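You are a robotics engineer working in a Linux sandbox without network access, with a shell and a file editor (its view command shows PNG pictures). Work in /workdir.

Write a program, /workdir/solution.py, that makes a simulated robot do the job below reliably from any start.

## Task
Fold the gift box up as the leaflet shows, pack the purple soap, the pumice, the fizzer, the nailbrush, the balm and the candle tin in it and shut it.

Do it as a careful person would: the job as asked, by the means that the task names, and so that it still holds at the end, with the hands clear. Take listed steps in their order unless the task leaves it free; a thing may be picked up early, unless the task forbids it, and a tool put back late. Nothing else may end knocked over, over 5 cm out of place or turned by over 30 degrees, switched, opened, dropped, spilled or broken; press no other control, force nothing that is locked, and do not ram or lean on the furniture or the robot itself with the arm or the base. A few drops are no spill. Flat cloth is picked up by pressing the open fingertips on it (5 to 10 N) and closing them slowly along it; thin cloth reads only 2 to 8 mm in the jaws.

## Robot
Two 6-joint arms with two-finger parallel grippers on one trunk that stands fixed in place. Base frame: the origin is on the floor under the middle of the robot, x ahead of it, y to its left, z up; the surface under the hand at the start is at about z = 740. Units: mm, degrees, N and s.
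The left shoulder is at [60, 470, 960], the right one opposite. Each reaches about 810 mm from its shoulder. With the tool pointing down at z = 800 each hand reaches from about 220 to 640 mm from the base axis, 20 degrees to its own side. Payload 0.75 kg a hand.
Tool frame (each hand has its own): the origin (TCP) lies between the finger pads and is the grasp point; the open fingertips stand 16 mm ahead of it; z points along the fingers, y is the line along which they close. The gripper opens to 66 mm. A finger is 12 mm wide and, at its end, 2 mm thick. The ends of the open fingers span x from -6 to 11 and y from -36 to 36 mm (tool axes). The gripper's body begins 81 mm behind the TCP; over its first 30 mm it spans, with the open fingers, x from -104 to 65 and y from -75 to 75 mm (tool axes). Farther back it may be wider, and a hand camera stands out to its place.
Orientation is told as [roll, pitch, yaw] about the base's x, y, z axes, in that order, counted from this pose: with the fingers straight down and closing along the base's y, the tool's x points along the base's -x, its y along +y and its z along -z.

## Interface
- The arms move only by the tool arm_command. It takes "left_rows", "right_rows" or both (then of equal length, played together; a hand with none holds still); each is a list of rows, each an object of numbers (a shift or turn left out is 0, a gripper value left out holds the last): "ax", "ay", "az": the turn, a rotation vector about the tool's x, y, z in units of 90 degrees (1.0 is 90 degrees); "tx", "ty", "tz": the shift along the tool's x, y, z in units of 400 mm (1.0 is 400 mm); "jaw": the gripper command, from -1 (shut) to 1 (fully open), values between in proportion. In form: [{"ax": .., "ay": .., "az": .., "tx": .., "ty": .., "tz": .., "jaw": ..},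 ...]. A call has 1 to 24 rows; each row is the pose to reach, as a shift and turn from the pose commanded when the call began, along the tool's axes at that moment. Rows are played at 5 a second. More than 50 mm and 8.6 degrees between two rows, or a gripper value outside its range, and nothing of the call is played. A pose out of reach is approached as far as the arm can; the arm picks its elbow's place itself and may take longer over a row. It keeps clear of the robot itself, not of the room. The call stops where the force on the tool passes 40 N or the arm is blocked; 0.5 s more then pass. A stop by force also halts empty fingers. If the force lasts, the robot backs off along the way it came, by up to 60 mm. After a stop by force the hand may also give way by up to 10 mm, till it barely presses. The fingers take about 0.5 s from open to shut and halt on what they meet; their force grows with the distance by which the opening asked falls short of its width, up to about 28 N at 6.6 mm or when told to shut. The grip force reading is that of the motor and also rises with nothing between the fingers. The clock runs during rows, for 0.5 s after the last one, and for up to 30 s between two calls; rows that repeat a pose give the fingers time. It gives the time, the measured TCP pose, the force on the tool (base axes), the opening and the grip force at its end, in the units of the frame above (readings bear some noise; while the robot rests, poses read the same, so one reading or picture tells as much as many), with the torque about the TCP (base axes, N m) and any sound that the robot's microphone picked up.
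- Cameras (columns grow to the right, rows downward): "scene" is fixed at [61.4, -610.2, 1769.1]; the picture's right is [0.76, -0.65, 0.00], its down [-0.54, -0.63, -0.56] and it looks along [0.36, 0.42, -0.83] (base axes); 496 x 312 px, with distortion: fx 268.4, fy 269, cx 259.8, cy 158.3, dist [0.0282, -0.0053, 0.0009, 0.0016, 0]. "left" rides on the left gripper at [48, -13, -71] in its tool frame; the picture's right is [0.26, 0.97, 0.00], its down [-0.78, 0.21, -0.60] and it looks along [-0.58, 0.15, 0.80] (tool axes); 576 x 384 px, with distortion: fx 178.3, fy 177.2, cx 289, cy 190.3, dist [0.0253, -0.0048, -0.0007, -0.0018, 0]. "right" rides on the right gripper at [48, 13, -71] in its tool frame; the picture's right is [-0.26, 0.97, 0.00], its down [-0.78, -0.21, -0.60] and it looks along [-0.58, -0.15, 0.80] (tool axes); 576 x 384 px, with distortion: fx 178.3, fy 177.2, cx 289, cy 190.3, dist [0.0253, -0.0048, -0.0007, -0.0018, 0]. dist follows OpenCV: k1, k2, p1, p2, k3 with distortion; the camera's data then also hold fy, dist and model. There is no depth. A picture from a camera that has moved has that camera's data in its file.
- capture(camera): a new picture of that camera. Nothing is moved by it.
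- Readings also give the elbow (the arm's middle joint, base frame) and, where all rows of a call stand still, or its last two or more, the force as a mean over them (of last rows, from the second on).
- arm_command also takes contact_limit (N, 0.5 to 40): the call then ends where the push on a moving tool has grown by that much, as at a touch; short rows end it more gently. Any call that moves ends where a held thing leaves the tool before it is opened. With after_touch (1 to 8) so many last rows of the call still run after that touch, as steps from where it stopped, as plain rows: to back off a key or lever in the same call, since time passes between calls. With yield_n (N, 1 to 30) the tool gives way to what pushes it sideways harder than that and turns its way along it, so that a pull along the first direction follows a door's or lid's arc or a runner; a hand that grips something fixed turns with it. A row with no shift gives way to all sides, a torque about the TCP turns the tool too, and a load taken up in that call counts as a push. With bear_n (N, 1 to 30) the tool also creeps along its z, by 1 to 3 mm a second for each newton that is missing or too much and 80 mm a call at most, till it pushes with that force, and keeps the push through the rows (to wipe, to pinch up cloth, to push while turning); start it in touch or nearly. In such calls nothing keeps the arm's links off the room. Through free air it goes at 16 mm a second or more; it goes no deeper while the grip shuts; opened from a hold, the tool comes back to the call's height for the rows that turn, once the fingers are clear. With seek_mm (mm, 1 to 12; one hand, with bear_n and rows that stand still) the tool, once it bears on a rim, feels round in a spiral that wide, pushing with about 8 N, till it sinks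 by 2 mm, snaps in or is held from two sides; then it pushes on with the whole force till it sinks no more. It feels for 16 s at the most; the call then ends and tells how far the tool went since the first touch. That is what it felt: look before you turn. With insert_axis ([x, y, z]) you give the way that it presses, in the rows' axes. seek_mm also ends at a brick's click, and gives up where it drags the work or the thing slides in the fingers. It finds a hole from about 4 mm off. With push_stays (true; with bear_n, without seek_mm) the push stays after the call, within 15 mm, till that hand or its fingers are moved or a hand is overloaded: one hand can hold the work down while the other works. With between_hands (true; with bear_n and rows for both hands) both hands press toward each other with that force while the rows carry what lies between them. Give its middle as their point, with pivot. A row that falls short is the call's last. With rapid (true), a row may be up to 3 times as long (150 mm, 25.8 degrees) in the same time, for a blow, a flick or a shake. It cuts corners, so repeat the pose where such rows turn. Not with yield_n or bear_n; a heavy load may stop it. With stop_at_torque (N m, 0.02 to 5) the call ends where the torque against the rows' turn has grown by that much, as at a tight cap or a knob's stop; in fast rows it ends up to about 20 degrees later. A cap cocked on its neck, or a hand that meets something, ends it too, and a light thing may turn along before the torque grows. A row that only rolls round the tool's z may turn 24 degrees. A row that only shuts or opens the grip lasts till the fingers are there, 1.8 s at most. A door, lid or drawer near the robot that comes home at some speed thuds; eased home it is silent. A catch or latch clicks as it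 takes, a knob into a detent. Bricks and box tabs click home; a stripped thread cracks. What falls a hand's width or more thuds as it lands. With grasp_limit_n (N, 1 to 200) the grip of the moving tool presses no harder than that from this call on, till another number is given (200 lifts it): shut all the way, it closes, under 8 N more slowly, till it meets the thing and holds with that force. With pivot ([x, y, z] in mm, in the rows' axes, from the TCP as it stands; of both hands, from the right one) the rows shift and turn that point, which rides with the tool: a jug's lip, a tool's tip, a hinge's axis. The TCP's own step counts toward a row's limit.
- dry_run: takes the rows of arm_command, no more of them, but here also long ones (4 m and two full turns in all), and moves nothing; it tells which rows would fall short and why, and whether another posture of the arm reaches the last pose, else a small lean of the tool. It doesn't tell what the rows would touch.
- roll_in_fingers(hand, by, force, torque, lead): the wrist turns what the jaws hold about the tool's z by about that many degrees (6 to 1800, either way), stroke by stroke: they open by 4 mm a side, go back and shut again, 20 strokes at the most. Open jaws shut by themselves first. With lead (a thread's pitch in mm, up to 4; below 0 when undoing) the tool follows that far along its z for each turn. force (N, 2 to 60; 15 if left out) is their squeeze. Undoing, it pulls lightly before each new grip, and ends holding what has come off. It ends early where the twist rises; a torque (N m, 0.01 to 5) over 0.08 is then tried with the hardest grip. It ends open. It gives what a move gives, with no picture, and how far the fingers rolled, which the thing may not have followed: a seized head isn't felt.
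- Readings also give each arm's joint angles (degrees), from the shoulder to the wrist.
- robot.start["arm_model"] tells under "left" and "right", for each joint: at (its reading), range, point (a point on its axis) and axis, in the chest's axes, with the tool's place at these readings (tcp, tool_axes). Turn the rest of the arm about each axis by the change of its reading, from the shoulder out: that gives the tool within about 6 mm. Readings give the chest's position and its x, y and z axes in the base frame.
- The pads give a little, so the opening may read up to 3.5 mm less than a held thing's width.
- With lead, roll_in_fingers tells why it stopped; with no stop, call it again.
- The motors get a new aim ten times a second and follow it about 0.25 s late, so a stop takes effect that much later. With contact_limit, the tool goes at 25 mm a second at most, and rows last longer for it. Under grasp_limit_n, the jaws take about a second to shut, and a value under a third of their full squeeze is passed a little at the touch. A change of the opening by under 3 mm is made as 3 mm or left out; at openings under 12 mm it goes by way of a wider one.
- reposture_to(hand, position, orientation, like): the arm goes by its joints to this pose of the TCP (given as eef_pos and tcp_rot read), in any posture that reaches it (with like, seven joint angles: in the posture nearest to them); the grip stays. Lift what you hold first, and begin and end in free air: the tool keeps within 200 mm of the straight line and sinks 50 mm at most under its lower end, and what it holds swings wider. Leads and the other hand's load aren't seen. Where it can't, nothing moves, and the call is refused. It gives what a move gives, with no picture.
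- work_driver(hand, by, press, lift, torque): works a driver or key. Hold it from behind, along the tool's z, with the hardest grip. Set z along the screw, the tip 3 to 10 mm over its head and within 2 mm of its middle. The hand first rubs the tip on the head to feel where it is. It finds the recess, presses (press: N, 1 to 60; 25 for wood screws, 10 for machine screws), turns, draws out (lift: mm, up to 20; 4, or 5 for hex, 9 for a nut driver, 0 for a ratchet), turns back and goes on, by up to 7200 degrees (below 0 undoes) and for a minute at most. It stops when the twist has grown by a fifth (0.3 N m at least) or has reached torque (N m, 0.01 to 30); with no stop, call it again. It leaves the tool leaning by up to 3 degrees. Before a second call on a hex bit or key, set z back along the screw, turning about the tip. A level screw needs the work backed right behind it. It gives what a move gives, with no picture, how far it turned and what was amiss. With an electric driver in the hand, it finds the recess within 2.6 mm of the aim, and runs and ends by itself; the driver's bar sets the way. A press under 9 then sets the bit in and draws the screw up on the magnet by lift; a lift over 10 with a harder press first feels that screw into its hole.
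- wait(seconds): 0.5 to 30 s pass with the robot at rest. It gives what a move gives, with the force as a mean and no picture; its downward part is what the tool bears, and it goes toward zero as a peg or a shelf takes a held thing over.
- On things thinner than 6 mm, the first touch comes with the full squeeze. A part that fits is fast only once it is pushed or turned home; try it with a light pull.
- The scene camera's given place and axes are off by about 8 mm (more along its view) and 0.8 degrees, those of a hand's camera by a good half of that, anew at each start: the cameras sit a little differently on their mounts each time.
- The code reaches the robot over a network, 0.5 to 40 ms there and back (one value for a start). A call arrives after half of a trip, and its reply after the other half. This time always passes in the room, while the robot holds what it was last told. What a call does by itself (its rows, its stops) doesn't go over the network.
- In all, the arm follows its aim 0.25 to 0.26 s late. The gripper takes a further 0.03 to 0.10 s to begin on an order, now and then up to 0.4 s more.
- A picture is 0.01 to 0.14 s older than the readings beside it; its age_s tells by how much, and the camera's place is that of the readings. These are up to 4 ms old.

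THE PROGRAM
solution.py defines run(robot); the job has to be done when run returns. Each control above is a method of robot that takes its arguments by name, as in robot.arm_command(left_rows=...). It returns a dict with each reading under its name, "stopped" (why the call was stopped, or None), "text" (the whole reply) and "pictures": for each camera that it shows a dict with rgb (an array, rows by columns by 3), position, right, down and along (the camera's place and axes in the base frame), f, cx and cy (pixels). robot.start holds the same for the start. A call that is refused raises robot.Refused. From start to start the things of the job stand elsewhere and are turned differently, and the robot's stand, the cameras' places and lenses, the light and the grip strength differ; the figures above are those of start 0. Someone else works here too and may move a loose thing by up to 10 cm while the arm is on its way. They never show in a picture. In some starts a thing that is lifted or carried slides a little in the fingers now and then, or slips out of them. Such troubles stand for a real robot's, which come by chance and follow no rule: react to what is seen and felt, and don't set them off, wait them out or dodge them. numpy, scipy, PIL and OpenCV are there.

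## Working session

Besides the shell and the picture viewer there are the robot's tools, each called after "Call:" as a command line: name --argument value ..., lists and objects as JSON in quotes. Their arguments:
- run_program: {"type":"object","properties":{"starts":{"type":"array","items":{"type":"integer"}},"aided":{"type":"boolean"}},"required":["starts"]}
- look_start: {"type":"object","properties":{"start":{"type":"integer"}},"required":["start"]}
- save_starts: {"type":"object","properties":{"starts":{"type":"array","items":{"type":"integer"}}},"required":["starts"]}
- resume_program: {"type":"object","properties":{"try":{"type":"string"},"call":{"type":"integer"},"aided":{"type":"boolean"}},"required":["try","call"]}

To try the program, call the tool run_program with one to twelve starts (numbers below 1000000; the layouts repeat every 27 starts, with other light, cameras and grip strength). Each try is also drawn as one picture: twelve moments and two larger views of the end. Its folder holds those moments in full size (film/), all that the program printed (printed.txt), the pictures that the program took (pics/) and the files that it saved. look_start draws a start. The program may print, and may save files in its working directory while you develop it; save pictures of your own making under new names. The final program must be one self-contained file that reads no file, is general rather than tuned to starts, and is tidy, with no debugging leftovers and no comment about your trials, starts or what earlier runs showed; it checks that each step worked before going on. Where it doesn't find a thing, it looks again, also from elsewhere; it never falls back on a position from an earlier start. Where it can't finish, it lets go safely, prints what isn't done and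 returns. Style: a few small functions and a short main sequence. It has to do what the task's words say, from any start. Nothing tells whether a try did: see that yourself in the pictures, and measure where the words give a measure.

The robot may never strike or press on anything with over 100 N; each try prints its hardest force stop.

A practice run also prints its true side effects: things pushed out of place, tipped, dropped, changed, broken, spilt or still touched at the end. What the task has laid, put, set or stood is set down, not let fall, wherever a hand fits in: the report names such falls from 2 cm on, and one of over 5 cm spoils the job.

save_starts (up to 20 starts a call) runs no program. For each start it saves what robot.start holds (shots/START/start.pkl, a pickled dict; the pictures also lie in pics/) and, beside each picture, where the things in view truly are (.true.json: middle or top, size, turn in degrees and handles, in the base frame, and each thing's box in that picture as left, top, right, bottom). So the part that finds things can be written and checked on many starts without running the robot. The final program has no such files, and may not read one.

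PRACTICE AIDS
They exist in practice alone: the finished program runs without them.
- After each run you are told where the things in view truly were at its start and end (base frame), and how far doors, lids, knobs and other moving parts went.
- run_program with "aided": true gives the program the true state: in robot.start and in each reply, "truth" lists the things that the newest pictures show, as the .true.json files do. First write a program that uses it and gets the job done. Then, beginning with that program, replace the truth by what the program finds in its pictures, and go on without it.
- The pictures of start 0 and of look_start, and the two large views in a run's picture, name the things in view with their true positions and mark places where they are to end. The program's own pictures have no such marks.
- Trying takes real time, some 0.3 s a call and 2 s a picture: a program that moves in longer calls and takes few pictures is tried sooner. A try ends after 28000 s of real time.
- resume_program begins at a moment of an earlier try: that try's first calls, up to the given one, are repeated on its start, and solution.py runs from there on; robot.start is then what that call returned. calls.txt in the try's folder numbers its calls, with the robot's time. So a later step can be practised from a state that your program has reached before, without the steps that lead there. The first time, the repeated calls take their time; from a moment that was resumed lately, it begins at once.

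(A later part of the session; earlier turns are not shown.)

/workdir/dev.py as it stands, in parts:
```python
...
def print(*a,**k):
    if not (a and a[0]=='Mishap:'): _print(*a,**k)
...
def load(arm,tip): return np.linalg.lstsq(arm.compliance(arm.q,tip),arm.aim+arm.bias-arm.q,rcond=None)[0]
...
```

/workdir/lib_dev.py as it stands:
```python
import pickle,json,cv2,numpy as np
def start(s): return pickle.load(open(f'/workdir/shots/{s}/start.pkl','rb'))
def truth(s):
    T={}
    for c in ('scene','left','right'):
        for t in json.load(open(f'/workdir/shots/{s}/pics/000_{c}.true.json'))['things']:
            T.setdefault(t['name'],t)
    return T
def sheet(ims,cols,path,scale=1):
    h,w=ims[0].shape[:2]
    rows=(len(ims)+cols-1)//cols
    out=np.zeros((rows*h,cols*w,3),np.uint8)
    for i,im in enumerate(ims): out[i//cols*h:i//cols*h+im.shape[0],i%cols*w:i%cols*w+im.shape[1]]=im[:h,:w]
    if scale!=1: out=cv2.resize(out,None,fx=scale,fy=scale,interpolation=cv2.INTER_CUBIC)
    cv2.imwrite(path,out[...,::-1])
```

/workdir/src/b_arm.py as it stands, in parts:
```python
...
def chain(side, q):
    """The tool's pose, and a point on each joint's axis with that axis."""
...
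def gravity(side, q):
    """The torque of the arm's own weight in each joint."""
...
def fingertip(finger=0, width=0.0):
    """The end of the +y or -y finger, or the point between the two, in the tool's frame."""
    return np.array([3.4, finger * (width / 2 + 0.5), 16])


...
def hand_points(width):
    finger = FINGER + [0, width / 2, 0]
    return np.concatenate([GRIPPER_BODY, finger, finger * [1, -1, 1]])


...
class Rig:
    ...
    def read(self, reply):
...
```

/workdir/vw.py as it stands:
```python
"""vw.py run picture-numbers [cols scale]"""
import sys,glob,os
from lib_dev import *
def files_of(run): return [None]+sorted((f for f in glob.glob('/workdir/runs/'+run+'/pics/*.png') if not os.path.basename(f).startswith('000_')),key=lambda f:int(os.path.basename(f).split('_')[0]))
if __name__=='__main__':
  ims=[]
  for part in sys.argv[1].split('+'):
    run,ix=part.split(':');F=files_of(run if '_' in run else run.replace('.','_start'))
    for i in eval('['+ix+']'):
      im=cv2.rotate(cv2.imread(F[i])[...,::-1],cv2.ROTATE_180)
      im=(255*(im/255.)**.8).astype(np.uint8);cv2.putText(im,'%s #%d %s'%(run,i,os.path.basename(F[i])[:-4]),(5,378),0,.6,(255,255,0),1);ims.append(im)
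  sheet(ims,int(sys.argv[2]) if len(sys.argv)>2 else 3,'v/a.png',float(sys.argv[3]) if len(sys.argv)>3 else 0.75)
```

```bash
cd /workdir && awk '/pack nailbrush/{f=1} f' runs/080_start314/log.txt | cut -c1-190 | head -32; echo; awk '/prise up/{f=1} f' runs/080_start322/log.txt | cut -c1-190 | head -60
```

```text
 737 1265 == pack nailbrush | box (397,79,176) front=85 rim=86 inner=92 back=29 flap=78 s+=88 w+=93 be+=90 fe+=89 s-=90 w-=89 be-=89 fe-=90
 737 1265 no room no hand gets there
 739 1268 score ((30,left),(25,right))
 744 1277 fit check #150 l ok (45, 1) err(5,-1,-1) front=85~1.2/90 s+=88~1.3/89
 747 1283 stand side+ left (0,0,1,22) level 0.0 w 1.8
 752 1292 fit review #151 l ok (24, 0) err(4,1,-1) front=85~2.3/90 flap=78~3.3/66 s+=89~7.9/89
 756 1299 fit review #152 l ok (51, 4) err(4,1,-1) front=85~2.1/90 flap=77~3.2/66 s+=90~2.3/89?
 757 1299 fit review #153 r ok (88, 10) err(3,0,-0) front=85~1.8/90 s+=90~1.6/89?
 757 1299 == pack nailbrush | box (403,2,-176) front=85 rim=87 inner=92 back=27 flap=68 s+=90 w+=92 be+=90 fe+=89 s-=90 w-=88 be-=89 fe-=90
 757 1299 score ((21,right))
 759 1302 spot nailbrush ok 0.84 (622,-492,114) #154 true (617,-495,-65) z751 tilt0
 765 1310 take nailbrush right (-90,0,0) level 0.1 w 29.0
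 767 1317 slip left
 767 1317 slip right
 769 1320 fit pack #155 r ok (64, 2) err(4,2,-1) front=85~1.8/90
 769 1320 TROUBLE the nailbrush is not held well
 799 1351 spot nailbrush BAD 0.51 (238,-625,93) #168 true (274,-279,-117) z754 tilt110
 799 1351 Traceback (most recent call last):
  File "<string>", line 104, in run
  File "/workdir/src/h_main.py", line 121, in pack_things
    work_on_item(job, "pack", name, lambda: is_packed(job, name), pack)
    ~~~~~~~~~~~~^^^^^^^^^^^^^^^^^^^^^^^^^^^^^^^^^^^^^^^^^^^^^^^^^^^^^^^
  File "/workdir/src/h_main.py", line 52, in work_on_item
    job.seek(name)
    ~~~~~~~~^^^^^^
  File "/workdir/src/e_look.py", line 106, in seek
    raise Trouble("the %s is not to be seen" % name)
<run_path>.Trouble: the nailbrush is not to be seen


 144  196 == prise up a side | box (423,-3,19) 
 144  196 score ((16,left))
 147  200 fit check #30 l ok (49, 1) err(6,5,1) s+=0~1.7/0
 154  215 lever side+ left (60,12,1) level 1.2 lean 48 w 47.6 drift -12.8 trim 0.0
 155  217 slip left
 155  217 slip right
 161  226 fit review #31 l ok (50, 3) err(6,4,0)
 161  226 == straighten the blank | box (415,-4,19) s+=19
 161  226 score ((-8,left))
 168  239 fit check #32 l ok (65, 3) err(6,3,0) s+=21~1.6/21
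 172  248 stand side+ left (60,24,-1,17) level 1.3 w 7.2
 177  254 fit review #33 l ok (103, 2) err(9,4,0) s+=37~1.3/36
 177  254 == fold up the side- | box (369,-61,-3) s+=37
 177  254 score ((-8,left))
 180  258 fit check #34 l ok (63, 3) err(7,4,0) s-=-0~1.7/1
 181  260 TROUBLE a move fell short
 185  264 fit review #35 l ok (79, 1) err(6,5,1) s-=0~4.3/1
 192  277 fit review #36 l ok (112, 4) err(5,5,1) s-=15~9.0/1
 193  277 fit review #37 r ok (83, 12) err(6,5,1) s-=5~2.8/1
 196  280 fit review #38 l ok (89, 2) err(6,5,1) s-=5~9.0/1?
 197  280 fit review #39 r ok (66, 9) err(6,5,1) s-=6~3.8/1?
 200  284 fit review #40 l ok (43, 0) err(6,5,1) s-=5~2.7/1?
 201  284 fit review #41 r ok (25, 1) err(6,5,1) s-=4~2.5/1?
 204  290 fit review #42 l ok (70, 3) err(6,5,1) s-=3~2.0/1?
 205  290 fit review #43 r ok (64, 6) err(7,5,1) s-=3~1.5/1?
 205  290 == fold up the side- | box (367,-59,-3) s+=36 s-=3
 205  290 score ((-15,left))
 209  298 fit check #44 l ok (68, 1) err(7,4,1) s-=2~1.9/1
 210  300 TROUBLE a move fell short
 211  301 free left a move fell short
 212  302 free left a move fell short
 213  302 free left a move fell short
 214  303 Traceback (most recent call last):
  File "<string>", line 104, in run
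  File "/workdir/src/h_main.py", line 94, in fold_sides
    bend(job, name, "sides", goal, 11)
    ~~~~^^^^^^^^^^^^^^^^^^^^^^^^^^^^^^
  File "/workdir/src/h_main.py", line 76, in bend
    work_on_box(job, "fold up the " + name, place, lambda: angle[name] >= goal, act)
    ~~~~~~~~~~~^^^^^^^^^^^^^^^^^^^^^^^^^^^^^^^^^^^^^^^^^^^^^^^^^^^^^^^^^^^^^^^^^^^^^
  File "/workdir/src/h_main.py", line 40, in work_on_box
    job.review()
    ~~~~~~~~~~^^
  File "/workdir/src/e_look.py", line 78, in review
    self.rig.rise()
    ~~~~~~~~~~~~~^^
  File "/workdir/src/b_arm.py", line 301, in rise
    self.move(jaw=jaw, **paths)
    ~~~~~~~~~^^^^^^^^^^^^^^^^^^
  File "/workdir/src/b_arm.py", line 257, in move
    raise Trouble(stop)
<run_path>.Trouble: a move fell short

 215  304 free left a move fell short
 216  305 free left a move fell short
 217  305 free left a move fell short
 218  306 Trouble('a move fell short')
```

```bash
cd /workdir && cat > /tmp/t1.py <<'EOF'
exec(open('/workdir/dev.py').read())
L=pickle.load(open('/workdir/runs/080_start322/log.pkl','rb'))
for n,name,A,r in L['trace']:
    if n in (178,179,181,182,183,184,207,208,210,211,212,213,214,218):
        print(n,name,'aim',A['left'][:6],'bias',A['left'][6:12],'q',np.delete(r['left_joint angles'],2),'pos',r['left_eef_pos'],'F',r['left_ft_force'],'w',r['left_width'],r['stopped'])
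print(L['trace'][-1][3].keys())
EOF
python3 /tmp/t1.py; grep -h "slip right" -B3 -A3 runs/07[2-9]_*/log.txt runs/080_*/log.txt | grep -E "take|TROUBLE|slip right|lever|stand" | cut -c1-110 | head -70
```

```text
178 arm_command aim [ 63.   28.3  90.9  20.1  43.  141.2] bias [0. 0. 0. 0. 0. 0.] q [ 63.2  28.2  90.9  19.9  43.1 141.4] pos [253.8, -16.5, 867.1] F [4.7, -7.2, -1.3] w 66.0 None
179 arm_command aim [ 63.   34.6  93.1  24.1  35.  136.2] bias [0. 0. 0. 0. 0. 0.] q [ 63.2  34.5  93.3  23.8  35.  136.4] pos [253.5, -16.3, 806.9] F [0.5, -1.4, 1.6] w 66.0 None
181 arm_command aim [ 64.6  40.4  95.   23.6  25.1 135. ] bias [ 0.   1.3  0.7 -0.1  0.2  0.2] q [ 64.4  39.8  95.2  23.8  25.  134.6] pos [255.3, -16.8, 757.5] F [-0.3, 3.1, 7.9] w 66.0 None
182 arm_command aim [ 64.4  39.5  95.1  23.3  25.5 135.1] bias [0. 0. 0. 0. 0. 0.] q [ 64.5  39.8  95.2  23.1  25.3 134.7] pos [254.9, -15.6, 757.3] F [1.9, -3.6, 0.7] w 66.0 None
183 arm_command aim [ 63.2  29.3 101.1  21.1  29.7 136.7] bias [0. 0. 0. 0. 0. 0.] q [ 63.5  30.7 101.2  21.1  29.6 136.6] pos [248.8, 10.7, 802.6] F [2.8, -7.0, -3.0] w 66.0 None
184 arm_command aim [ 63.2  23.8  99.2  17.4  36.6 141. ] bias [0. 0. 0. 0. 0. 0.] q [ 63.4  25.2  99.6  17.3  36.3 141.3] pos [250.1, 10.9, 850.4] F [-0.1, -0.4, -5.1] w 66.0 None
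207 arm_command aim [ 61.1  23.7  98.9  22.3  40.3 136.7] bias [0. 0. 0. 0. 0. 0.] q [ 61.1  23.8  98.6  22.2  40.4 136.8] pos [255.3, 15.3, 866.5] F [-2.3, 5.2, -0.2] w 66.0 None
208 arm_command aim [ 61.1  30.5 101.1  27.6  32.  130.3] bias [0. 0. 0. 0. 0. 0.] q [ 61.2  30.5 101.   27.2  32.3 130.6] pos [254.5, 15.5, 806.7] F [0.6, -0.9, 2.6] w 66.0 None
210 arm_command aim [ 62.5  37.  102.5  29.8  21.9 126.7] bias [ 0.   1.2  0.7 -0.1  0.2  0.2] q [ 62.5  36.4 102.6  29.7  22.  126.4] pos [256.3, 14.1, 757.2] F [-0.5, 3.2, 11.7] w 66.0 None
211 arm_command aim [ 62.4  36.  102.7  29.1  22.3 127.1] bias [0. 0. 0. 0. 0. 0.] q [ 62.5  36.4 102.6  29.7  22.  126.3] pos [256.3, 14.1, 757.1] F [0.1, -0.2, 11.1] w 66.0 None
212 arm_command aim [ 62.4  36.  102.7  29.2  22.4 126.9] bias [0. 0. 0. 0. 0. 0.] q [ 62.5  36.4 102.6  29.7  22.  126.3] pos [256.3, 14.1, 757.1] F [0.6, -0.2, 12.1] w 66.0 None
213 arm_command aim [ 62.4  36.  102.6  29.2  22.4 126.8] bias [0. 0. 0. 0. 0. 0.] q [ 62.5  36.4 102.6  29.7  22.  126.2] pos [256.3, 14.2, 757.1] F [0.6, 0.0, 10.3] w 66.0 None
214 arm_command aim [ 62.4  23.2 100.3  18.2  36.4 139. ] bias [0. 0. 0. 0. 0. 0.] q [ 62.5  36.4 102.6  29.7  22.  126.2] pos [256.3, 14.2, 757.1] F [-0.1, 1.0, 11.0] w 66.0 None
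218 arm_command aim [ 62.4  23.1 100.4  18.1  36.3 139.2] bias [0. 0. 0. 0. 0. 0.] q [ 62.5  36.4 102.6  29.7  21.9 126.2] pos [256.3, 14.2, 757.1] F [-0.3, 1.1, 10.5] w 66.0 None
dict_keys(['stopped', 'clock', 'left_eef_pos', 'left_tcp_rot', 'left_ft_force', 'left_torque', 'left_width', 'left_finger_force', 'left_joint angles', 'left_elbow', 'left hand out of reach, approached as far as the arm can', 'right_eef_pos', 'right_tcp_rot', 'right_ft_force', 'right_torque', 'right_width', 'right_finger_force', 'right_joint angles', 'right_elbow', "left joints allow a turn about the tool's z of", 'chest position', 'chest axes'])
 116  157 lever side+ left (30,12,1) level 0.7 lean 48 w 47.0 drift -12.1 trim 0.0
 117  159 slip right
 149  222 lever side- right (0,0,-1) level 3.0 lean 48 w 47.3 drift -4.0 trim 0.0
 150  223 slip right
 164  246 stand side+ right (-30,0,-1,22) level 0.0 w 3.4
 165  251 slip right
 240  409 lever inner right (0,0,1) level 2.3 lean 48 w 46.2 drift -6.1 trim 0.0
 241  411 slip right
 174  258 lever side- right (0,0,1) level 1.2 lean 48 w 47.3 drift -5.0 trim 0.0
 175  259 slip right
 241  396 lever inner right (0,0,1) level 1.4 lean 48 w 49.6 drift -8.1 trim 0.0
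 242  398 slip right
 382  673 slip right
 422  730 lever flap left (0,0,1) level 0.2 lean 48 w 39.8 drift -3.3 trim 0.0
 423  731 slip right
 462  804 lever wing+ left (0,0,1) level -0.2 lean 48 w 39.3 drift -12.0 trim 0.0
 463  806 slip right
 480  833 lever wing- left (0,0,-1) level 0.2 lean 48 w 39.8 drift -5.2 trim 0.0
 481  835 slip right
 126  161 lever side- left (-60,-24,1) level 4.7 lean 48 w 47.2 drift -5.6 trim 0.0
 127  163 slip right
 223  361 lever inner right (0,0,1) level 2.3 lean 48 w 46.0 drift -5.5 trim 0.0
 224  362 slip right
 390  661 lever flap left (0,0,1) level 0.8 lean 48 w 39.6 drift -4.0 trim 0.0
 391  662 slip right
 430  731 lever wing+ left (0,0,1) level 0.4 lean 48 w 39.1 drift -12.1 trim 0.0
 431  733 slip right
 448  759 lever wing- left (0,0,-1) level 1.2 lean 48 w 39.4 drift -4.6 trim 0.0
 449  761 slip right
 586 1015 take pumice left (-90,0,0) level -0.4 w 41.1
 588 1019 slip right
 591 1028 TROUBLE the pumice is not held well
 126  173 lever side+ left (0,0,1) level 1.9 lean 48 w 47.5 drift -6.6 trim 0.0
 127  175 slip right
 168  243 lever side- left (60,12,1) level 1.7 lean 48 w 46.8 drift -12.3 trim 0.0
 169  245 slip right
 240  395 lever inner left (0,0,1) level 1.6 lean 48 w 45.9 drift -6.3 trim 0.0
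 241  397 slip right
 372  650 slip right
 412  709 lever flap right (0,0,1) level 1.4 lean 48 w 39.8 drift -5.7 trim 0.0
 413  710 slip right
 443  763 lever wing+ right (0,0,1) level -0.2 lean 48 w 39.9 drift -5.4 trim 0.0
 444  764 slip right
 146  199 lever side- left (-60,-12,-1) level 3.6 lean 48 w 47.6 drift -4.6 trim 0.0
 147  200 slip right
 191  282 lever side+ right (-60,-12,-1) level 2.5 lean 48 w 47.0 drift -12.6 trim 0.0
 192  285 slip right
 399  704 slip right
 439  764 lever flap left (0,0,1) level 1.9 lean 48 w 39.7 drift -2.0 trim 0.0
 440  766 slip right
 479  838 lever wing+ left (0,0,1) level 1.1 lean 48 w 39.4 drift -11.2 trim 0.0
 480  840 slip right
 497  866 lever wing- left (0,0,-1) level 0.8 lean 48 w 40.0 drift -5.3 trim 0.0
 498  868 slip right
 144  188 lever side+ right (60,24,1) level 5.1 lean 48 w 47.4 drift -5.2 trim 0.0
 145  190 slip right
 190  270 lever side- left (30,12,1) level 1.8 lean 48 w 46.8 drift -13.5 trim 0.0
 191  272 slip right
 263  418 lever inner left (0,0,1) level 1.5 lean 48 w 45.8 drift -5.1 trim 0.0
 264  420 slip right
 377  646 slip right
 379  650 stand inner left (-28,0,1,16) level -1.4 w 1.8
 154  214 lever side+ right (0,0,-1) level 1.7 lean 48 w 47.1 drift -13.6 trim 0.0
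 155  216 slip right
 186  272 lever side- right (0,0,1) level 2.1 lean 48 w 47.7 drift -3.2 trim 0.0
 187  274 slip right
 254  416 lever inner right (0,0,1) level 3.0 lean 48 w 49.6 drift -7.9 trim 0.0
 255  418 slip right
 468  807 lever wing+ left (0,0,1) level 0.6 lean 48 w 39.3 drift -9.0 trim 0.0
 469  809 slip right
```

View /workdir/runs/080_start322/film.png

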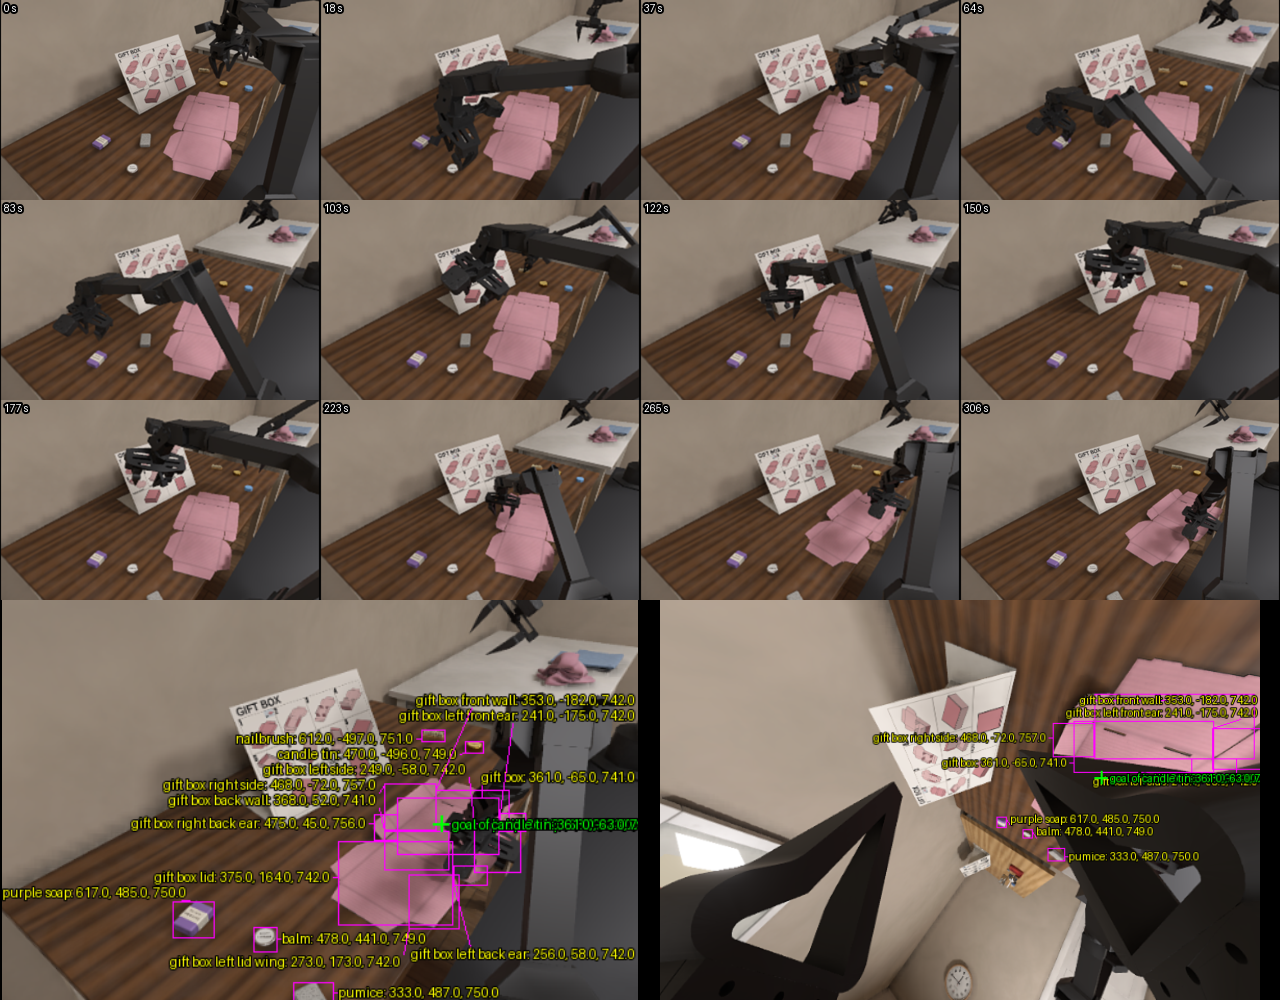

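```bash
cd /workdir && cat > /tmp/t1.py <<'EOF'
exec(open('/workdir/dev.py').read())
L=pickle.load(open('/workdir/runs/080_start322/log.pkl','rb'))
for n,name,A,r in L['trace']:
    for k,v in r.items():
        if 'out of reach' in k: print(n,k,v)
for n,name,A,r in L['trace']:
    if n in (181,210):
        T=fk('left',np.delete(r['left_joint angles'],2));P=tf(T,hand_points(66));print(T,P[:,0].min(),P[np.argsort(P[:,0])[:5]], chain('left',np.delete(r['left_joint angles'],2))[1])
EOF
python3 /tmp/t1.py; grep -l "fell short" runs/*/log.txt | wc -l;  grep "TROUBLE.*fell short" runs/*/log.txt | cut -c1-120 | tail; python3 -c "
import pickle;s=pickle.load(open('/workdir/shots/0/start.pkl','rb'));print(s['text'][:3000] if 'text' in s else s.keys())"
```

```text
181 left hand out of reach, approached as far as the arm can row 10 (row 10: the arm would meet the robot's body; short by 11.0 mm and 1.0 degrees)
210 left hand out of reach, approached as far as the arm can row 8 (row 8: the arm would meet the robot's body; short by 3.0 mm and 0.0 degrees)
211 left hand out of reach, approached as far as the arm can row 1 (row 1: the arm would meet the robot's body; short by 4.0 mm and 0.0 degrees)
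212 left hand out of reach, approached as far as the arm can row 1 (row 1: the arm would meet the robot's body; short by 5.0 mm and 0.0 degrees)
213 left hand out of reach, approached as far as the arm can row 1 (row 1: the arm would meet the robot's body; short by 4.0 mm and 0.0 degrees)
214 left hand out of reach, approached as far as the arm can row 1 (row 1: the arm would meet the robot's body; short by 5.0 mm and 0.0 degrees)
215 left hand out of reach, approached as far as the arm can row 1 (row 1: the arm would meet the robot's body; short by 5.0 mm and 0.0 degrees)
216 left hand out of reach, approached as far as the arm can row 1 (row 1: the arm would meet the robot's body; short by 4.0 mm and 0.0 degrees)
217 left hand out of reach, approached as far as the arm can row 1 (row 1: the arm would meet the robot's body; short by 5.0 mm and 0.0 degrees)
218 left hand out of reach, approached as far as the arm can row 1 (row 1: the arm would meet the robot's body; short by 5.0 mm and 0.0 degrees)
2
runs/070_start18/log.txt: 433  748 TROUBLE a move fell short
runs/080_start322/log.txt: 181  260 TROUBLE a move fell short
runs/080_start322/log.txt: 210  300 TROUBLE a move fell short
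clock: 0.0
left_eef_pos: [266.1, 112.7, 1067.1]
left_tcp_rot: [0.8, 0.4, -0.2]
left_ft_force: [-0.3, -0.2, -0.3]
left_torque: [0.02, 0.03, 0.0]
left_width: 66.0
left_finger_force: 0.0
left_joint angles: [60.0, 11.2, 0.0, 74.2, 0.0, 95.5, 59.8]
left_elbow: [117.9, 369.0, 1243.0]
right_eef_pos: [345.4, -691.6, 972.3]
right_tcp_rot: [0.8, 1.3, -0.1]
right_ft_force: [0.0, -0.3, 0.0]
right_torque: [-0.02, 0.0, -0.02]
right_width: 66.0
right_finger_force: 0.0
right_joint angles: [-37.7, 3.7, 0.0, 102.5, -0.2, 75.3, -37.6]
right_elbow: [122.1, -518.0, 1256.0]
chest position: [-0.2, 0.1, 959.8]
chest axes: [[1.0, 0.0, 0.0], [0.0, 1.0, 0.0], [0.0, 0.0, 1.0]]Traceback (most recent call last):
  File "/tmp/t1.py", line 8, in <module>
    T=fk('left',np.delete(r['left_joint angles'],2));P=tf(T,hand_points(66));print(T,P[:,0].min(),P[np.argsort(P[:,0])[:5]], chain('left',np.delete(r['left_joint angles'],2))[1])
                                                                             ~~~~~^^^^^^^^^^^^^^^^^^^^^^^^^^^^^^^^^^^^^^^^^^^^^^^^^^^^^^^^^^^^^^^^^^^^^^^^^^^^^^^^^^^^^^^^^^^^^^^^
  File "<string>", line 13, in print
ValueError: The truth value of an array with more than one element is ambiguous. Use a.any() or a.all()
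```

```bash
cd /workdir && for f in runs/07[2-9]_*/log.txt runs/080_*/log.txt; do grep -H -A7 " take " $f | grep -B6 -A2 "not held well" | grep -E "take|TROUBLE|slip right|spot" | cut -c6-140; done | head -80
```

```text
073_start55/log.txt- 708 1235 spot candle tin ok 0.84 (364,-37,0) #126 true (366,-33,-86) z752 tilt0
073_start55/log.txt- 713 1248 spot fizzer ok 0.82 (330,-423,0) #127 true (334,-420,-132) z749 tilt0
073_start55/log.txt: 719 1257 take fizzer right (0,0,0) level -0.8 w 0.0
073_start55/log.txt- 719 1257 TROUBLE the fizzer is not held well
073_start55/log.txt- 723 1262 spot fizzer ok 0.86 (313,-484,0) #128 true (319,-481,-130) z749 tilt0
073_start56/log.txt- 127  163 slip right
073_start56/log.txt: 586 1015 take pumice left (-90,0,0) level -0.4 w 41.1
073_start56/log.txt- 588 1019 slip right
073_start56/log.txt- 591 1028 TROUBLE the pumice is not held well
073_start56/log.txt- 605 1043 spot pumice ok 0.88 (433,472,9) #119 true (436,469,8) z750 tilt0
073_start67/log.txt: 106  135 take candle tin right (0,-10,0) level 0.1 w 48.4
073_start67/log.txt- 119  158 spot pumice ok 0.89 (444,426,30) #25 true (445,433,-151) z750 tilt0
073_start67/log.txt: 125  167 take pumice left (90,0,0) level 2.0 w 0.0
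073_start67/log.txt- 125  167 TROUBLE the pumice is not held well
073_start67/log.txt- 136  180 spot pumice ok 0.84 (538,435,27) #29 true (539,441,-151) z750 tilt0
073_start75/log.txt- 113  163 spot purple soap ok 0.85 (312,397,126) #26 true (313,397,128) z750 tilt0
073_start75/log.txt: 119  171 take purple soap left (90,-10,0) level -0.0 w 43.0
073_start75/log.txt- 120  173 slip right
073_start75/log.txt- 121  173 slip right
073_start75/log.txt- 122  174 TROUBLE the purple soap is not held well
073_start75/log.txt- 134  187 spot purple soap ok 0.78 (305,398,138) #30 true (308,396,140) z750 tilt0
073_start75/log.txt- 625 1095 spot purple soap ok 0.77 (298,491,162) #116 true (299,490,161) z750 tilt0
073_start75/log.txt: 631 1103 take purple soap left (90,0,0) level -1.2 w 43.4
073_start75/log.txt- 634 1111 slip right
073_start75/log.txt- 636 1115 TROUBLE the purple soap is not held well
073_start75/log.txt- 645 1126 spot purple soap ok 0.82 (265,366,117) #119 true (268,365,119) z750 tilt0
073_start76/log.txt-  61   70 TROUBLE no hand gets there
073_start76/log.txt-  97  108 spot pumice ok 0.67 (238,240,30) #38 true (659,154,66) z750 tilt0
073_start76/log.txt: 105  120 take pumice left (90,20,0) level -3.0 w 0.0
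073_start76/log.txt- 105  120 TROUBLE the pumice is not held well
073_start76/log.txt- 142  160 spot pumice ok 0.67 (238,240,30) #56 true (659,154,66) z750 tilt0
073_start76/log.txt- 144  163 spot pumice ok 0.43 (236,257,30) #57 true (659,154,66) z750 tilt0
073_start76/log.txt: 150  172 take pumice left (90,20,0) level -3.5 w 0.0
073_start76/log.txt- 150  172 TROUBLE the pumice is not held well
073_start76/log.txt- 187  211 spot pumice ok 0.65 (239,241,30) #74 true (659,154,66) z750 tilt0
073_start76/log.txt- 189  214 spot pumice ok 0.48 (234,257,30) #75 true (659,154,66) z750 tilt0
073_start76/log.txt: 195  224 take pumice left (90,20,0) level -1.7 w 0.0
073_start76/log.txt- 195  224 TROUBLE the pumice is not held well
073_start76/log.txt- 232  262 spot pumice ok 0.66 (239,241,30) #92 true (659,154,66) z750 tilt0
073_start76/log.txt- 234  266 spot pumice ok 0.45 (235,257,27) #93 true (659,154,66) z750 tilt0
073_start76/log.txt: 240  275 take pumice left (90,20,0) level -3.1 w 0.0
073_start76/log.txt- 240  275 TROUBLE the pumice is not held well
073_start76/log.txt- 277  314 spot pumice ok 0.67 (238,240,30) #110 true (659,154,66) z750 tilt0
073_start80/log.txt: 666 1150 take candle tin right (0,0,0) level 2.0 w 48.4
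073_start80/log.txt- 667 1152 slip right
073_start80/log.txt- 668 1152 TROUBLE the candle tin is not held well
073_start80/log.txt- 672 1157 spot candle tin ok 0.89 (602,-483,0) #127 true (604,-482,-35) z749 tilt0
074_start130/log.txt-  73   94 spot pumice ok 0.87 (662,154,63) #26 true (659,154,66) z750 tilt0
074_start130/log.txt-  81  104 spot pumice ok 0.87 (661,154,63) #27 true (659,154,66) z750 tilt0
074_start130/log.txt:  90  123 take pumice left (102,20,23) level 0.8 w 0.0
074_start130/log.txt-  90  123 TROUBLE the pumice is not held well
074_start130/log.txt-  94  127 spot pumice ok 0.77 (681,145,87) #29 true (678,146,80) z750 tilt0
074_start61/log.txt- 585 1028 spot pumice ok 0.79 (447,38,96) #120 true (460,36,89) z753 tilt0
074_start61/log.txt- 589 1036 spot purple soap ok 0.77 (284,465,84) #121 true (298,465,-95) z750 tilt0
074_start61/log.txt: 595 1044 take purple soap left (-90,0,0) level 0.2 w 0.0
074_start61/log.txt- 595 1044 TROUBLE the purple soap is not held well
074_start61/log.txt- 614 1064 spot purple soap ok 0.77 (364,514,87) #129 true (377,516,-96) z750 tilt0
074_start68/log.txt:  96  124 take nailbrush right (90,0,0) level -0.5 w 29.2
074_start68/log.txt- 108  141 spot purple soap ok 0.78 (307,383,120) #28 true (297,384,118) z750 tilt0
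074_start68/log.txt: 114  150 take purple soap left (90,0,0) level 0.3 w 0.0
074_start68/log.txt- 114  150 TROUBLE the purple soap is not held well
074_start68/log.txt- 125  164 spot purple soap ok 0.77 (371,394,117) #32 true (364,394,117) z750 tilt0
074_start68/log.txt- 154  209 slip right
074_start68/log.txt: 622 1090 take pumice left (-90,0,0) level -0.6 w 41.2
074_start68/log.txt- 623 1092 slip right
074_start68/log.txt- 624 1093 TROUBLE the pumice is not held well
074_start68/log.txt- 628 1097 spot pumice ok 0.89 (417,489,150) #124 true (409,488,-28) z750 tilt0
074_start78/log.txt- 651 1114 spot purple soap ok 0.78 (555,516,18) #135 true (550,518,18) z750 tilt0
074_start78/log.txt: 657 1122 take purple soap left (-90,0,0) level -1.4 w 43.2
074_start78/log.txt- 658 1124 slip right
074_start78/log.txt- 659 1125 TROUBLE the purple soap is not held well
074_start78/log.txt- 663 1129 spot purple soap ok 0.82 (552,518,18) #136 true (548,519,18) z750 tilt0
080_start293/log.txt- 724 1236 spot candle tin ok 0.78 (622,-495,0) #134 true (633,-491,-35) z749 tilt0
080_start293/log.txt: 730 1244 take candle tin right (0,0,0) level -3.1 w 48.2
080_start293/log.txt- 732 1249 slip right
080_start293/log.txt- 735 1256 TROUBLE the candle tin is not held well
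080_start293/log.txt- 745 1267 spot candle tin ok 0.88 (557,-381,0) #138 true (562,-374,-26) z749 tilt0
080_start301/log.txt:  59   67 take candle tin right (60,-10,0) level 1.1 w 48.4
080_start301/log.txt-  70   83 spot purple soap ok 0.73 (580,232,117) #26 true (583,232,117) z750 tilt0
080_start301/log.txt:  76   94 take purple soap left (90,10,0) level -0.6 w 0.0
```

```bash
cd /workdir && awk '/pack purple soap/{f=1} f' runs/080_start304/log.txt | cut -c1-170 | head -14; cat > /tmp/t1.py <<'EOF'
exec(open('/workdir/dev.py').read())
print=_print
def show(run,side,ns):
    L=pickle.load(open('/workdir/runs/%s/log.pkl'%run,'rb'))
    for n,name,A,r in L['trace']:
        if n in ns: print(run,n,name[:4],'aim',A[side][:6],'bias',A[side][6:12],'pos',r[side+'_eef_pos'],'F',r[side+'_ft_force'],'w',r[side+'_width'],(r['stopped'] or '')[:40])
show('080_start304','left',range(600,607))
show('080_start279','left',range(246,251))
show('080_start313','right',range(129,134))
show('080_start314','right',range(764,770))
L=pickle.load(open('/workdir/runs/080_start322/log.pkl','rb'))
for n,name,A,r in L['trace']:
    if n in (181,210):
        T=fk('left',np.delete(r['left_joint angles'],2));P=tf(T,hand_points(66));print(T[:3],P[np.argsort(P[:,0])[:5]], chain('left',np.delete(r['left_joint angles'],2))[1][2:4])
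# force at lever presses
F=[]
for d in glob.glob('/workdir/runs/080_*')+glob.glob('/workdir/runs/074_*'):
    L=pickle.load(open(d+'/log.pkl','rb'));T={n:r for n,_,_,r in L['trace']}
    for l in open(d+'/log.txt'):
        m=re.match(r' *(\d+) +\d+ lever (\S+) (\w+) .* lean (\d+)',l)
        if m:
            n=int(m[1]);k=int(m[4])//12;F.append((m[2][:4],[np.linalg.norm(T[i][m[3]+'_ft_force']) for i in (n-k-2,n-k-1,n-k,n-k+1)]))
for k in ('side','inne','flap','wing'): print(k,np.percentile([f for n,f in F if n==k],[10,50,90,100],axis=0).T.round().tolist())
EOF
python3 /tmp/t1.py
```

```text
 598 1033 == pack purple soap | box (414,-6,-5) front=87 rim=87 inner=92 back=31 flap=77 s+=88 w+=90 be+=88 fe+=82 s-=91 w-=93 be-=88 fe-=90
 598 1033 score ((10,left))
 601 1038 spot purple soap ok 0.77 (284,465,84) #121 true (298,465,-95) z750 tilt0
 604 1042 TROUBLE stopped in row 3 (left hand): the force on the tool passed its limit at 58 N (the readings are from after the stop); the commanded pose is now the measu
 608 1047 spot purple soap ok 0.82 (284,464,84) #122 true (298,465,-95) z750 tilt0
 608 1047 == pack purple soap | box (414,-6,-5) front=87 rim=87 inner=92 back=31 flap=77 s+=88 w+=90 be+=88 fe+=82 s-=91 w-=93 be-=88 fe-=90
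 608 1047 score ((10,left))
 612 1050 spot purple soap ok 0.78 (284,465,84) #123 true (298,465,-95) z750 tilt0
 618 1057 take purple soap left (-90,0,0) level 0.6 w 43.3
 622 1066 fit pack #124 l ok (42, 1) err(-11,0,1)
 627 1071 set left -4 short 5.3 w 43.3
 631 1075 fit pack #125 l ok (97, 3) err(-12,1,-0)
 631 1075 spot purple soap ok 0.82 (409,36,87) #125 true (420,33,-95) z753 tilt0
 632 1079 == pack balm | box (416,-7,-4) front=87 rim=87 inner=92 back=30 flap=77 s+=88 w+=90 be+=88 fe+=82 s-=91 w-=93 be-=88 fe-=90
080_start304 600 arm_ aim [  0.3 -12.2 142.6   0.5  45.5  82.8] bias [0. 0. 0. 0. 0. 0.] pos [298.0, 469.7, 863.0] F [4.3, 0.3, -1.7] w 65.9 
080_start304 602 arm_ aim [  0.3   5.4 147.6   0.5  23.2  82.8] bias [0. 0. 0. 0. 0. 0.] pos [297.4, 469.6, 778.5] F [0.4, 0.1, 2.9] w 65.9 
080_start304 603 arm_ aim [  0.3  10.3 147.9   0.5  17.9  82.8] bias [0. 0. 0. 0. 0. 0.] pos [296.9, 469.0, 758.4] F [1.3, 0.3, 2.4] w 65.9 
080_start304 604 arm_ aim [  0.3  12.9 147.9   0.5  15.4  82.8] bias [ 0.   0.6  0.3 -0.   0.  -0. ] pos [296.6, 469.2, 757.6] F [0.2, -0.3, 5.1] w 65.9 stopped in row 3 (left hand): the force 
080_start304 605 arm_ aim [ -1.   11.8 148.2   5.   16.1  77.5] bias [0. 0. 0. 0. 0. 0.] pos [294.5, 468.8, 761.6] F [1.1, -1.0, -5.5] w 65.9 
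080_start304 606 arm_ aim [ -1.4  -2.6 146.5   3.1  31.9  79.2] bias [0. 0. 0. 0. 0. 0.] pos [295.1, 470.8, 821.8] F [0.1, -0.5, -4.8] w 65.9 
080_start279 247 arm_ aim [  33.2   31.8  107.8    5.3   40.8 -150.2] bias [ 0.   1.   0.5 -0.2  0.   0. ] pos [387.5, 241.2, 757.4] F [0.2, -0.3, 21.5] w 65.9 
080_start279 248 arm_ aim [  33.2   31.6  107.8    5.2   41.  -150.1] bias [ 0.   1.9  0.9 -0.4  0.1  0. ] pos [387.2, 241.4, 757.4] F [4.9, -4.3, 14.5] w 65.6 
080_start279 249 arm_ aim [  34.3   32.   106.4    1.9   43.2 -146.4] bias [ 0.   1.9  0.9 -0.3  0.1  0. ] pos [388.1, 243.8, 757.1] F [0.2, 0.1, 4.3] w 57.0 stopped in row 4 (left hand): the force 
080_start279 250 arm_ aim [  33.1   31.   108.2    4.4   41.9 -149.6] bias [0. 0. 0. 0. 0. 0.] pos [388.0, 244.9, 759.0] F [1.7, -1.3, -4.3] w 65.9 
080_start313 130 arm_ aim [ 44.6  26.  118.6   4.7  29.6 115.3] bias [0.  1.  0.5 0.  0.1 0. ] pos [322.9, -199.5, 761.2] F [0.5, -1.3, 21.3] w 65.8 
080_start313 131 arm_ aim [ 44.6  25.9 118.6   4.7  29.8 115.3] bias [0.  1.8 1.  0.  0.3 0.1] pos [322.6, -199.9, 761.3] F [6.3, 5.6, 14.9] w 65.2 
080_start313 132 arm_ aim [ 44.   26.6 116.6   6.8  33.3 113. ] bias [ 0.   1.8  1.  -0.   0.2  0.1] pos [322.8, -198.5, 761.5] F [1.3, 2.3, 0.2] w 62.4 stopped in row 4 (right hand): the force
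080_start313 133 arm_ aim [ 44.6  25.5 118.1   5.   31.5 115.2] bias [0. 0. 0. 0. 0. 0.] pos [320.8, -200.2, 762.0] F [2.4, 1.5, -5.0] w 66.0 
080_start314 764 arm_ aim [  -1.2   57.1   54.8   -2.6   69.4 -113.1] bias [0. 0. 0. 0. 0. 0.] pos [617.8, -490.5, 761.8] F [1.5, -0.2, -4.1] w 54.1 
080_start314 765 arm_ aim [  -1.2   57.1   54.8   -2.6   69.4 -113.1] bias [0. 0. 0. 0. 0. 0.] pos [620.2, -490.5, 766.0] F [3.4, 0.4, -0.6] w 29.0 
080_start314 766 arm_ aim [  -1.2   53.5   54.1   -2.6   73.8 -113.1] bias [0. 0. 0. 0. 0. 0.] pos [619.3, -490.8, 800.9] F [2.9, 0.1, -3.9] w 29.0 
080_start314 767 arm_ aim [ 52.3  48.8  57.5  -2.6  75.1 -39.2] bias [0. 0. 0. 0. 0. 0.] pos [271.2, -278.2, 829.7] F [0.8, 0.6, 0.1] w 1.9 stopped in row 24 (right hand): the held
080_start314 768 arm_ aim [ 52.3  48.8  57.5  -2.6  75.1 -39.2] bias [0. 0. 0. 0. 0. 0.] pos [403.0, -43.3, 827.2] F [-7.1, -8.9, 1.3] w 0.0 
[[  0.   -1.    0.  255.4]
 [ -0.9  -0.   -0.4 -16.7]
 [  0.4  -0.   -0.9 757.6]] [[179.9  53.4 834.4]
 [179.9  41.4 839.8]
 [179.9  29.3 845.1]
 [179.9  17.2 850.5]
 [179.9   5.2 855.8]] [[ 162.7  255.6 1152.4]
 [ 254.4   64.3  940.2]]
[[ -0.   -1.    0.  255.8]
 [ -0.9   0.   -0.4  13.6]
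 [  0.4  -0.   -0.9 757.3]] [[180.3  24.1 860.8]
 [180.3  22.1 856.2]
 [180.4  36.2 855.4]
 [180.4  32.1 851.7]
 [180.4  34.1 850.8]] [[ 164.3  269.6 1166.1]
 [ 255.2   95.   939.7]]
side [[17.0, 19.0, 23.0, 28.0], [11.0, 15.0, 25.0, 31.0], [13.0, 17.0, 27.0, 31.0], [17.0, 18.0, 26.0, 28.0]]
inne [[17.0, 19.0, 22.0, 24.0], [13.0, 15.0, 16.0, 34.0], [24.0, 25.0, 28.0, 30.0], [23.0, 25.0, 27.0, 28.0]]
flap [[15.0, 19.0, 20.0, 21.0], [12.0, 13.0, 15.0, 32.0], [23.0, 25.0, 28.0, 29.0], [24.0, 25.0, 27.0, 28.0]]
wing [[16.0, 18.0, 21.0, 25.0], [12.0, 14.0, 26.0, 32.0], [15.0, 16.0, 27.0, 30.0], [16.0, 18.0, 25.0, 26.0]]
```

```bash
cd /workdir && cat > /tmp/t2.py <<'EOF'
exec(open('/workdir/dev.py').read())
print=_print
def show(run,side,ns):
    L=pickle.load(open('/workdir/runs/%s/log.pkl'%run,'rb'))
    for n,name,A,r in L['trace']:
        if n in ns:
            aim,bias,off,flex=A[side].reshape(4,6);q=np.delete(r[side+'_joint angles'],2);tp=lambda q:tf(fk(side,q+off+flex*gravity(side,q)),fingertip())
            print(n,name[:4],'aimtip',tp(aim),'tip',tp(q),'bias',bias,'pos',r[side+'_eef_pos'],'F',r[side+'_ft_force'],'w',r[side+'_width'],(r['stopped'] or '')[:30])
if __name__=='__main__': show(sys.argv[1],sys.argv[2],range(int(sys.argv[3]),int(sys.argv[4])+1))
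EOF
python3 /tmp/t2.py 080_start304 left 602 618; python3 vw.py 080.304:121,122,123 3 0.75
```

```text
602 arm_ aimtip [284. 465. 770.] tip [284.7 464.9 762.3] bias [0. 0. 0. 0. 0. 0.] pos [297.4, 469.6, 778.5] F [0.4, 0.1, 2.9] w 65.9 
603 arm_ aimtip [284. 465. 750.] tip [284.5 464.1 741.7] bias [0. 0. 0. 0. 0. 0.] pos [296.9, 469.0, 758.4] F [1.3, 0.3, 2.4] w 65.9 
604 arm_ aimtip [284. 465. 740.] tip [283.6 464.  741.1] bias [ 0.   0.6  0.3 -0.   0.  -0. ] pos [296.6, 469.2, 757.6] F [0.2, -0.3, 5.1] w 65.9 stopped in row 3 (left hand): 
605 arm_ aimtip [283.8 464.1 744.1] tip [280.9 463.9 745. ] bias [0. 0. 0. 0. 0. 0.] pos [294.5, 468.8, 761.6] F [1.1, -1.0, -5.5] w 65.9 
606 arm_ aimtip [283.6 465.7 804. ] tip [281.3 466.8 805. ] bias [0. 0. 0. 0. 0. 0.] pos [295.1, 470.8, 821.8] F [0.1, -0.5, -4.8] w 65.9 
607 arm_ aimtip [283.6 465.7 942.6] tip [282.6 466.3 943.2] bias [0. 0. 0. 0. 0. 0.] pos [297.0, 469.4, 960.6] F [0.6, 0.5, -4.2] w 65.9 
609 repo aimtip [283.6 465.7 942.6] tip [282.8 466.3 944.1] bias [0. 0. 0. 0. 0. 0.] pos [297.5, 469.6, 961.6] F [-3.1, -0.5, -1.3] w 65.9 
610 repo aimtip [283.6 465.7 942.6] tip [283.6 467.1 944.1] bias [0. 0. 0. 0. 0. 0.] pos [298.0, 470.1, 961.9] F [0.5, 1.0, -1.5] w 65.9 
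611 arm_ aimtip [284. 464. 855.] tip [285.  465.  856.2] bias [0. 0. 0. 0. 0. 0.] pos [299.1, 467.8, 873.4] F [0.2, 1.6, 2.1] w 65.9 
613 arm_ aimtip [284. 465. 770.] tip [285.  465.6 770.6] bias [0. 0. 0. 0. 0. 0.] pos [298.0, 469.0, 787.2] F [0.2, -1.6, 2.3] w 65.9 
614 arm_ aimtip [284. 465. 750.] tip [282.9 465.3 750.5] bias [0. 0. 0. 0. 0. 0.] pos [296.4, 468.9, 766.9] F [2.4, 0.0, 2.7] w 65.9 
615 arm_ aimtip [284. 465. 740.] tip [281.3 466.  740.4] bias [ 0.   0.6  0.3 -0.   0.  -0. ] pos [294.3, 469.5, 757.1] F [-2.5, 0.7, 19.2] w 65.5 
616 arm_ aimtip [284.  465.  741.6] tip [282.7 465.3 741.6] bias [0. 0. 0. 0. 0. 0.] pos [295.3, 468.8, 757.8] F [-1.4, 0.5, -4.9] w 65.9 
617 arm_ aimtip [284.  465.  746.6] tip [282.3 465.2 745.4] bias [0. 0. 0. 0. 0. 0.] pos [295.6, 468.8, 762.2] F [-0.5, -0.1, -5.7] w 65.9 
618 arm_ aimtip [284.  465.  746.6] tip [282.6 465.9 746.4] bias [0. 0. 0. 0. 0. 0.] pos [296.1, 469.1, 762.7] F [-0.4, 0.3, 0.3] w 43.3 
```

View /workdir/v/a.png

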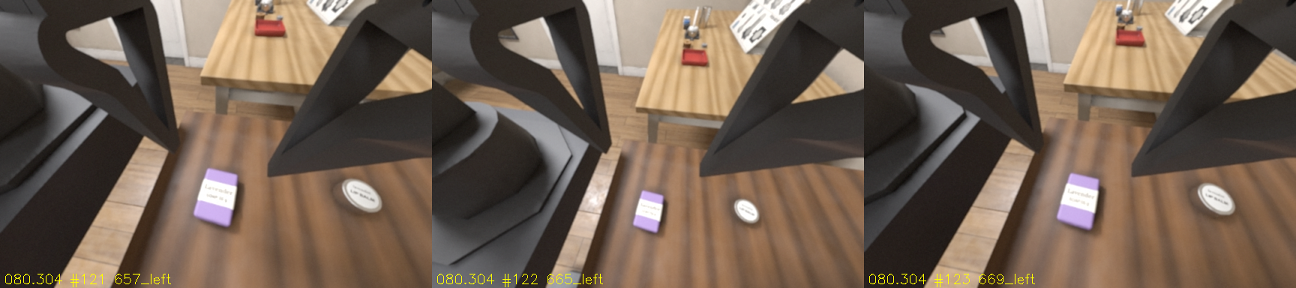

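```bash
cd /workdir && python3 /tmp/t2.py 080_start304 left 578 602 | cut -c1-200; awk '$1>=570 && $1<=600' runs/080_start304/log.txt | cut -c1-150
```

```text
578 arm_ aimtip [449.  49. 855.] tip [446.7  49.6 855.1] bias [0. 0. 0. 0. 0. 0.] pos [457.1, 43.4, 873.2] F [-8.3, 8.5, -0.7] w 54.2 
580 arm_ aimtip [447.  45. 773.] tip [446.4  46.1 773.7] bias [0. 0. 0. 0. 0. 0.] pos [456.5, 39.6, 791.9] F [1.6, -0.4, 1.3] w 54.2 
581 arm_ aimtip [447.  45. 753.] tip [446.3  46.3 751.4] bias [0. 0. 0. 0. 0. 0.] pos [456.5, 39.9, 770.1] F [-1.6, 1.4, 2.1] w 54.2 
582 arm_ aimtip [447.  45. 743.] tip [444.8  47.4 740.4] bias [ 0.   1.4  0.7 -0.   0.  -0. ] pos [455.0, 40.8, 758.3] F [0.4, -1.1, 15.3] w 53.8 
583 arm_ aimtip [447.   45.  741.5] tip [447.6  43.9 741.4] bias [0. 0. 0. 0. 0. 0.] pos [457.5, 38.0, 759.2] F [-1.0, 0.9, 5.2] w 54.2 
584 arm_ aimtip [447.   45.  746.5] tip [446.8  43.2 747.4] bias [0. 0. 0. 0. 0. 0.] pos [456.8, 37.0, 765.2] F [4.4, -4.0, -3.7] w 54.2 
585 arm_ aimtip [447.   45.  746.5] tip [446.9  43.6 748.9] bias [0. 0. 0. 0. 0. 0.] pos [456.9, 37.4, 766.6] F [4.9, -3.7, 0.2] w 41.3 
586 arm_ aimtip [447.  45. 788.] tip [445.7  44.8 787.6] bias [0. 0. 0. 0. 0. 0.] pos [455.7, 38.6, 805.4] F [2.5, -1.4, -4.4] w 41.3 
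587 arm_ aimtip [451.   38.9 813. ] tip [449.3  40.5 812.5] bias [0. 0. 0. 0. 0. 0.] pos [459.7, 34.1, 830.7] F [-8.8, 8.6, 0.0] w 41.3 
589 arm_ aimtip [454.8  39.2 779. ] tip [453.6  40.9 777.5] bias [0. 0. 0. 0. 0. 0.] pos [463.6, 34.6, 795.0] F [0.1, 0.9, 1.3] w 41.3 
590 arm_ aimtip [454.8  39.1 766.9] tip [454.2  40.2 766.4] bias [0. 0. 0. 0. 0. 0.] pos [464.5, 34.1, 783.8] F [-0.7, 0.7, 1.6] w 41.3 
591 arm_ aimtip [454.8  39.1 757.9] tip [454.5  39.9 757.3] bias [0. 0. 0. 0. 0. 0.] pos [464.9, 33.9, 774.8] F [1.4, -1.8, 1.3] w 41.3 
592 arm_ aimtip [454.8  39.1 749. ] tip [454.4  41.5 748.8] bias [0. 0. 0. 0. 0. 0.] pos [464.1, 35.3, 765.4] F [-7.8, 8.5, 4.7] w 41.3 
593 arm_ aimtip [454.8  39.1 742. ] tip [455.4  39.9 747.8] bias [0. 0. 0. 0. 0. 0.] pos [465.4, 33.5, 765.4] F [-4.9, 4.1, 11.4] w 41.3 
594 arm_ aimtip [454.9  39.1 746.9] tip [454.4  40.5 746.8] bias [0. 0. 0. 0. 0. 0.] pos [464.6, 33.9, 764.3] F [9.1, -10.3, -4.0] w 50.3 
595 arm_ aimtip [454.9  39.1 771.9] tip [455.2  40.1 772.5] bias [0. 0. 0. 0. 0. 0.] pos [465.0, 33.3, 790.5] F [3.3, -3.4, -4.0] w 50.3 
596 arm_ aimtip [454.8  39.2 858. ] tip [454.   41.2 859.5] bias [0. 0. 0. 0. 0. 0.] pos [463.8, 34.5, 876.5] F [1.4, -2.0, -3.2] w 50.3 
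598 arm_ aimtip [455.2  39.7 857.9] tip [454.7  41.4 860.5] bias [0. 0. 0. 0. 0. 0.] pos [464.3, 34.5, 878.3] F [6.8, -6.3, -2.3] w 50.3 
599 arm_ aimtip [455.2  39.7 891.8] tip [453.7  42.4 891.8] bias [0. 0. 0. 0. 0. 0.] pos [463.5, 35.9, 909.7] F [-8.9, 9.2, -2.1] w 50.3 
600 arm_ aimtip [283. 465. 855.] tip [283.7 465.4 846.3] bias [0. 0. 0. 0. 0. 0.] pos [298.0, 469.7, 863.0] F [4.3, 0.3, -1.7] w 65.9 
602 arm_ aimtip [284. 465. 770.] tip [284.7 464.9 762.3] bias [0. 0. 0. 0. 0. 0.] pos [297.4, 469.6, 778.5] F [0.4, 0.1, 2.9] w 65.9 
 570  995 set left -4 short 1.9 w 41.0
 574 1000 fit pack #117 l ok (80, 17) err(-13,1,0)
 574 1000 spot pumice ok 0.79 (449,49,84) #117 true (460,45,86) z753 tilt0
 575 1004 == pack pumice | box (405,-2,-4) front=88 rim=88 inner=92 back=33 flap=79 s+=88 w+=89 be+=88 fe+=83 s-=92 w-=93 be-=88 fe-=90
 575 1004 score ((12,left))
 579 1012 spot pumice ok 0.79 (447,45,90) #118 true (460,45,86) z753 tilt0
 585 1020 take pumice left (-90,0,0) level -2.5 w 41.3
 588 1023 fit pack #119 l ok (41, 0) err(-12,4,0) fe+=83~3.5/90
 593 1028 set left -4 short 6.0 w 41.3
 597 1032 fit pack #120 l ok (102, 1) err(-11,1,0)
 597 1032 spot pumice ok 0.80 (457,40,87) #120 true (470,38,84) z753 tilt0
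 598 1033 == pack purple soap | box (414,-6,-5) front=87 rim=87 inner=92 back=31 flap=77 s+=88 w+=90 be+=88 fe+=82 s-=91 w-=93 be-=88 fe-=90
 598 1033 score ((10,left))
```

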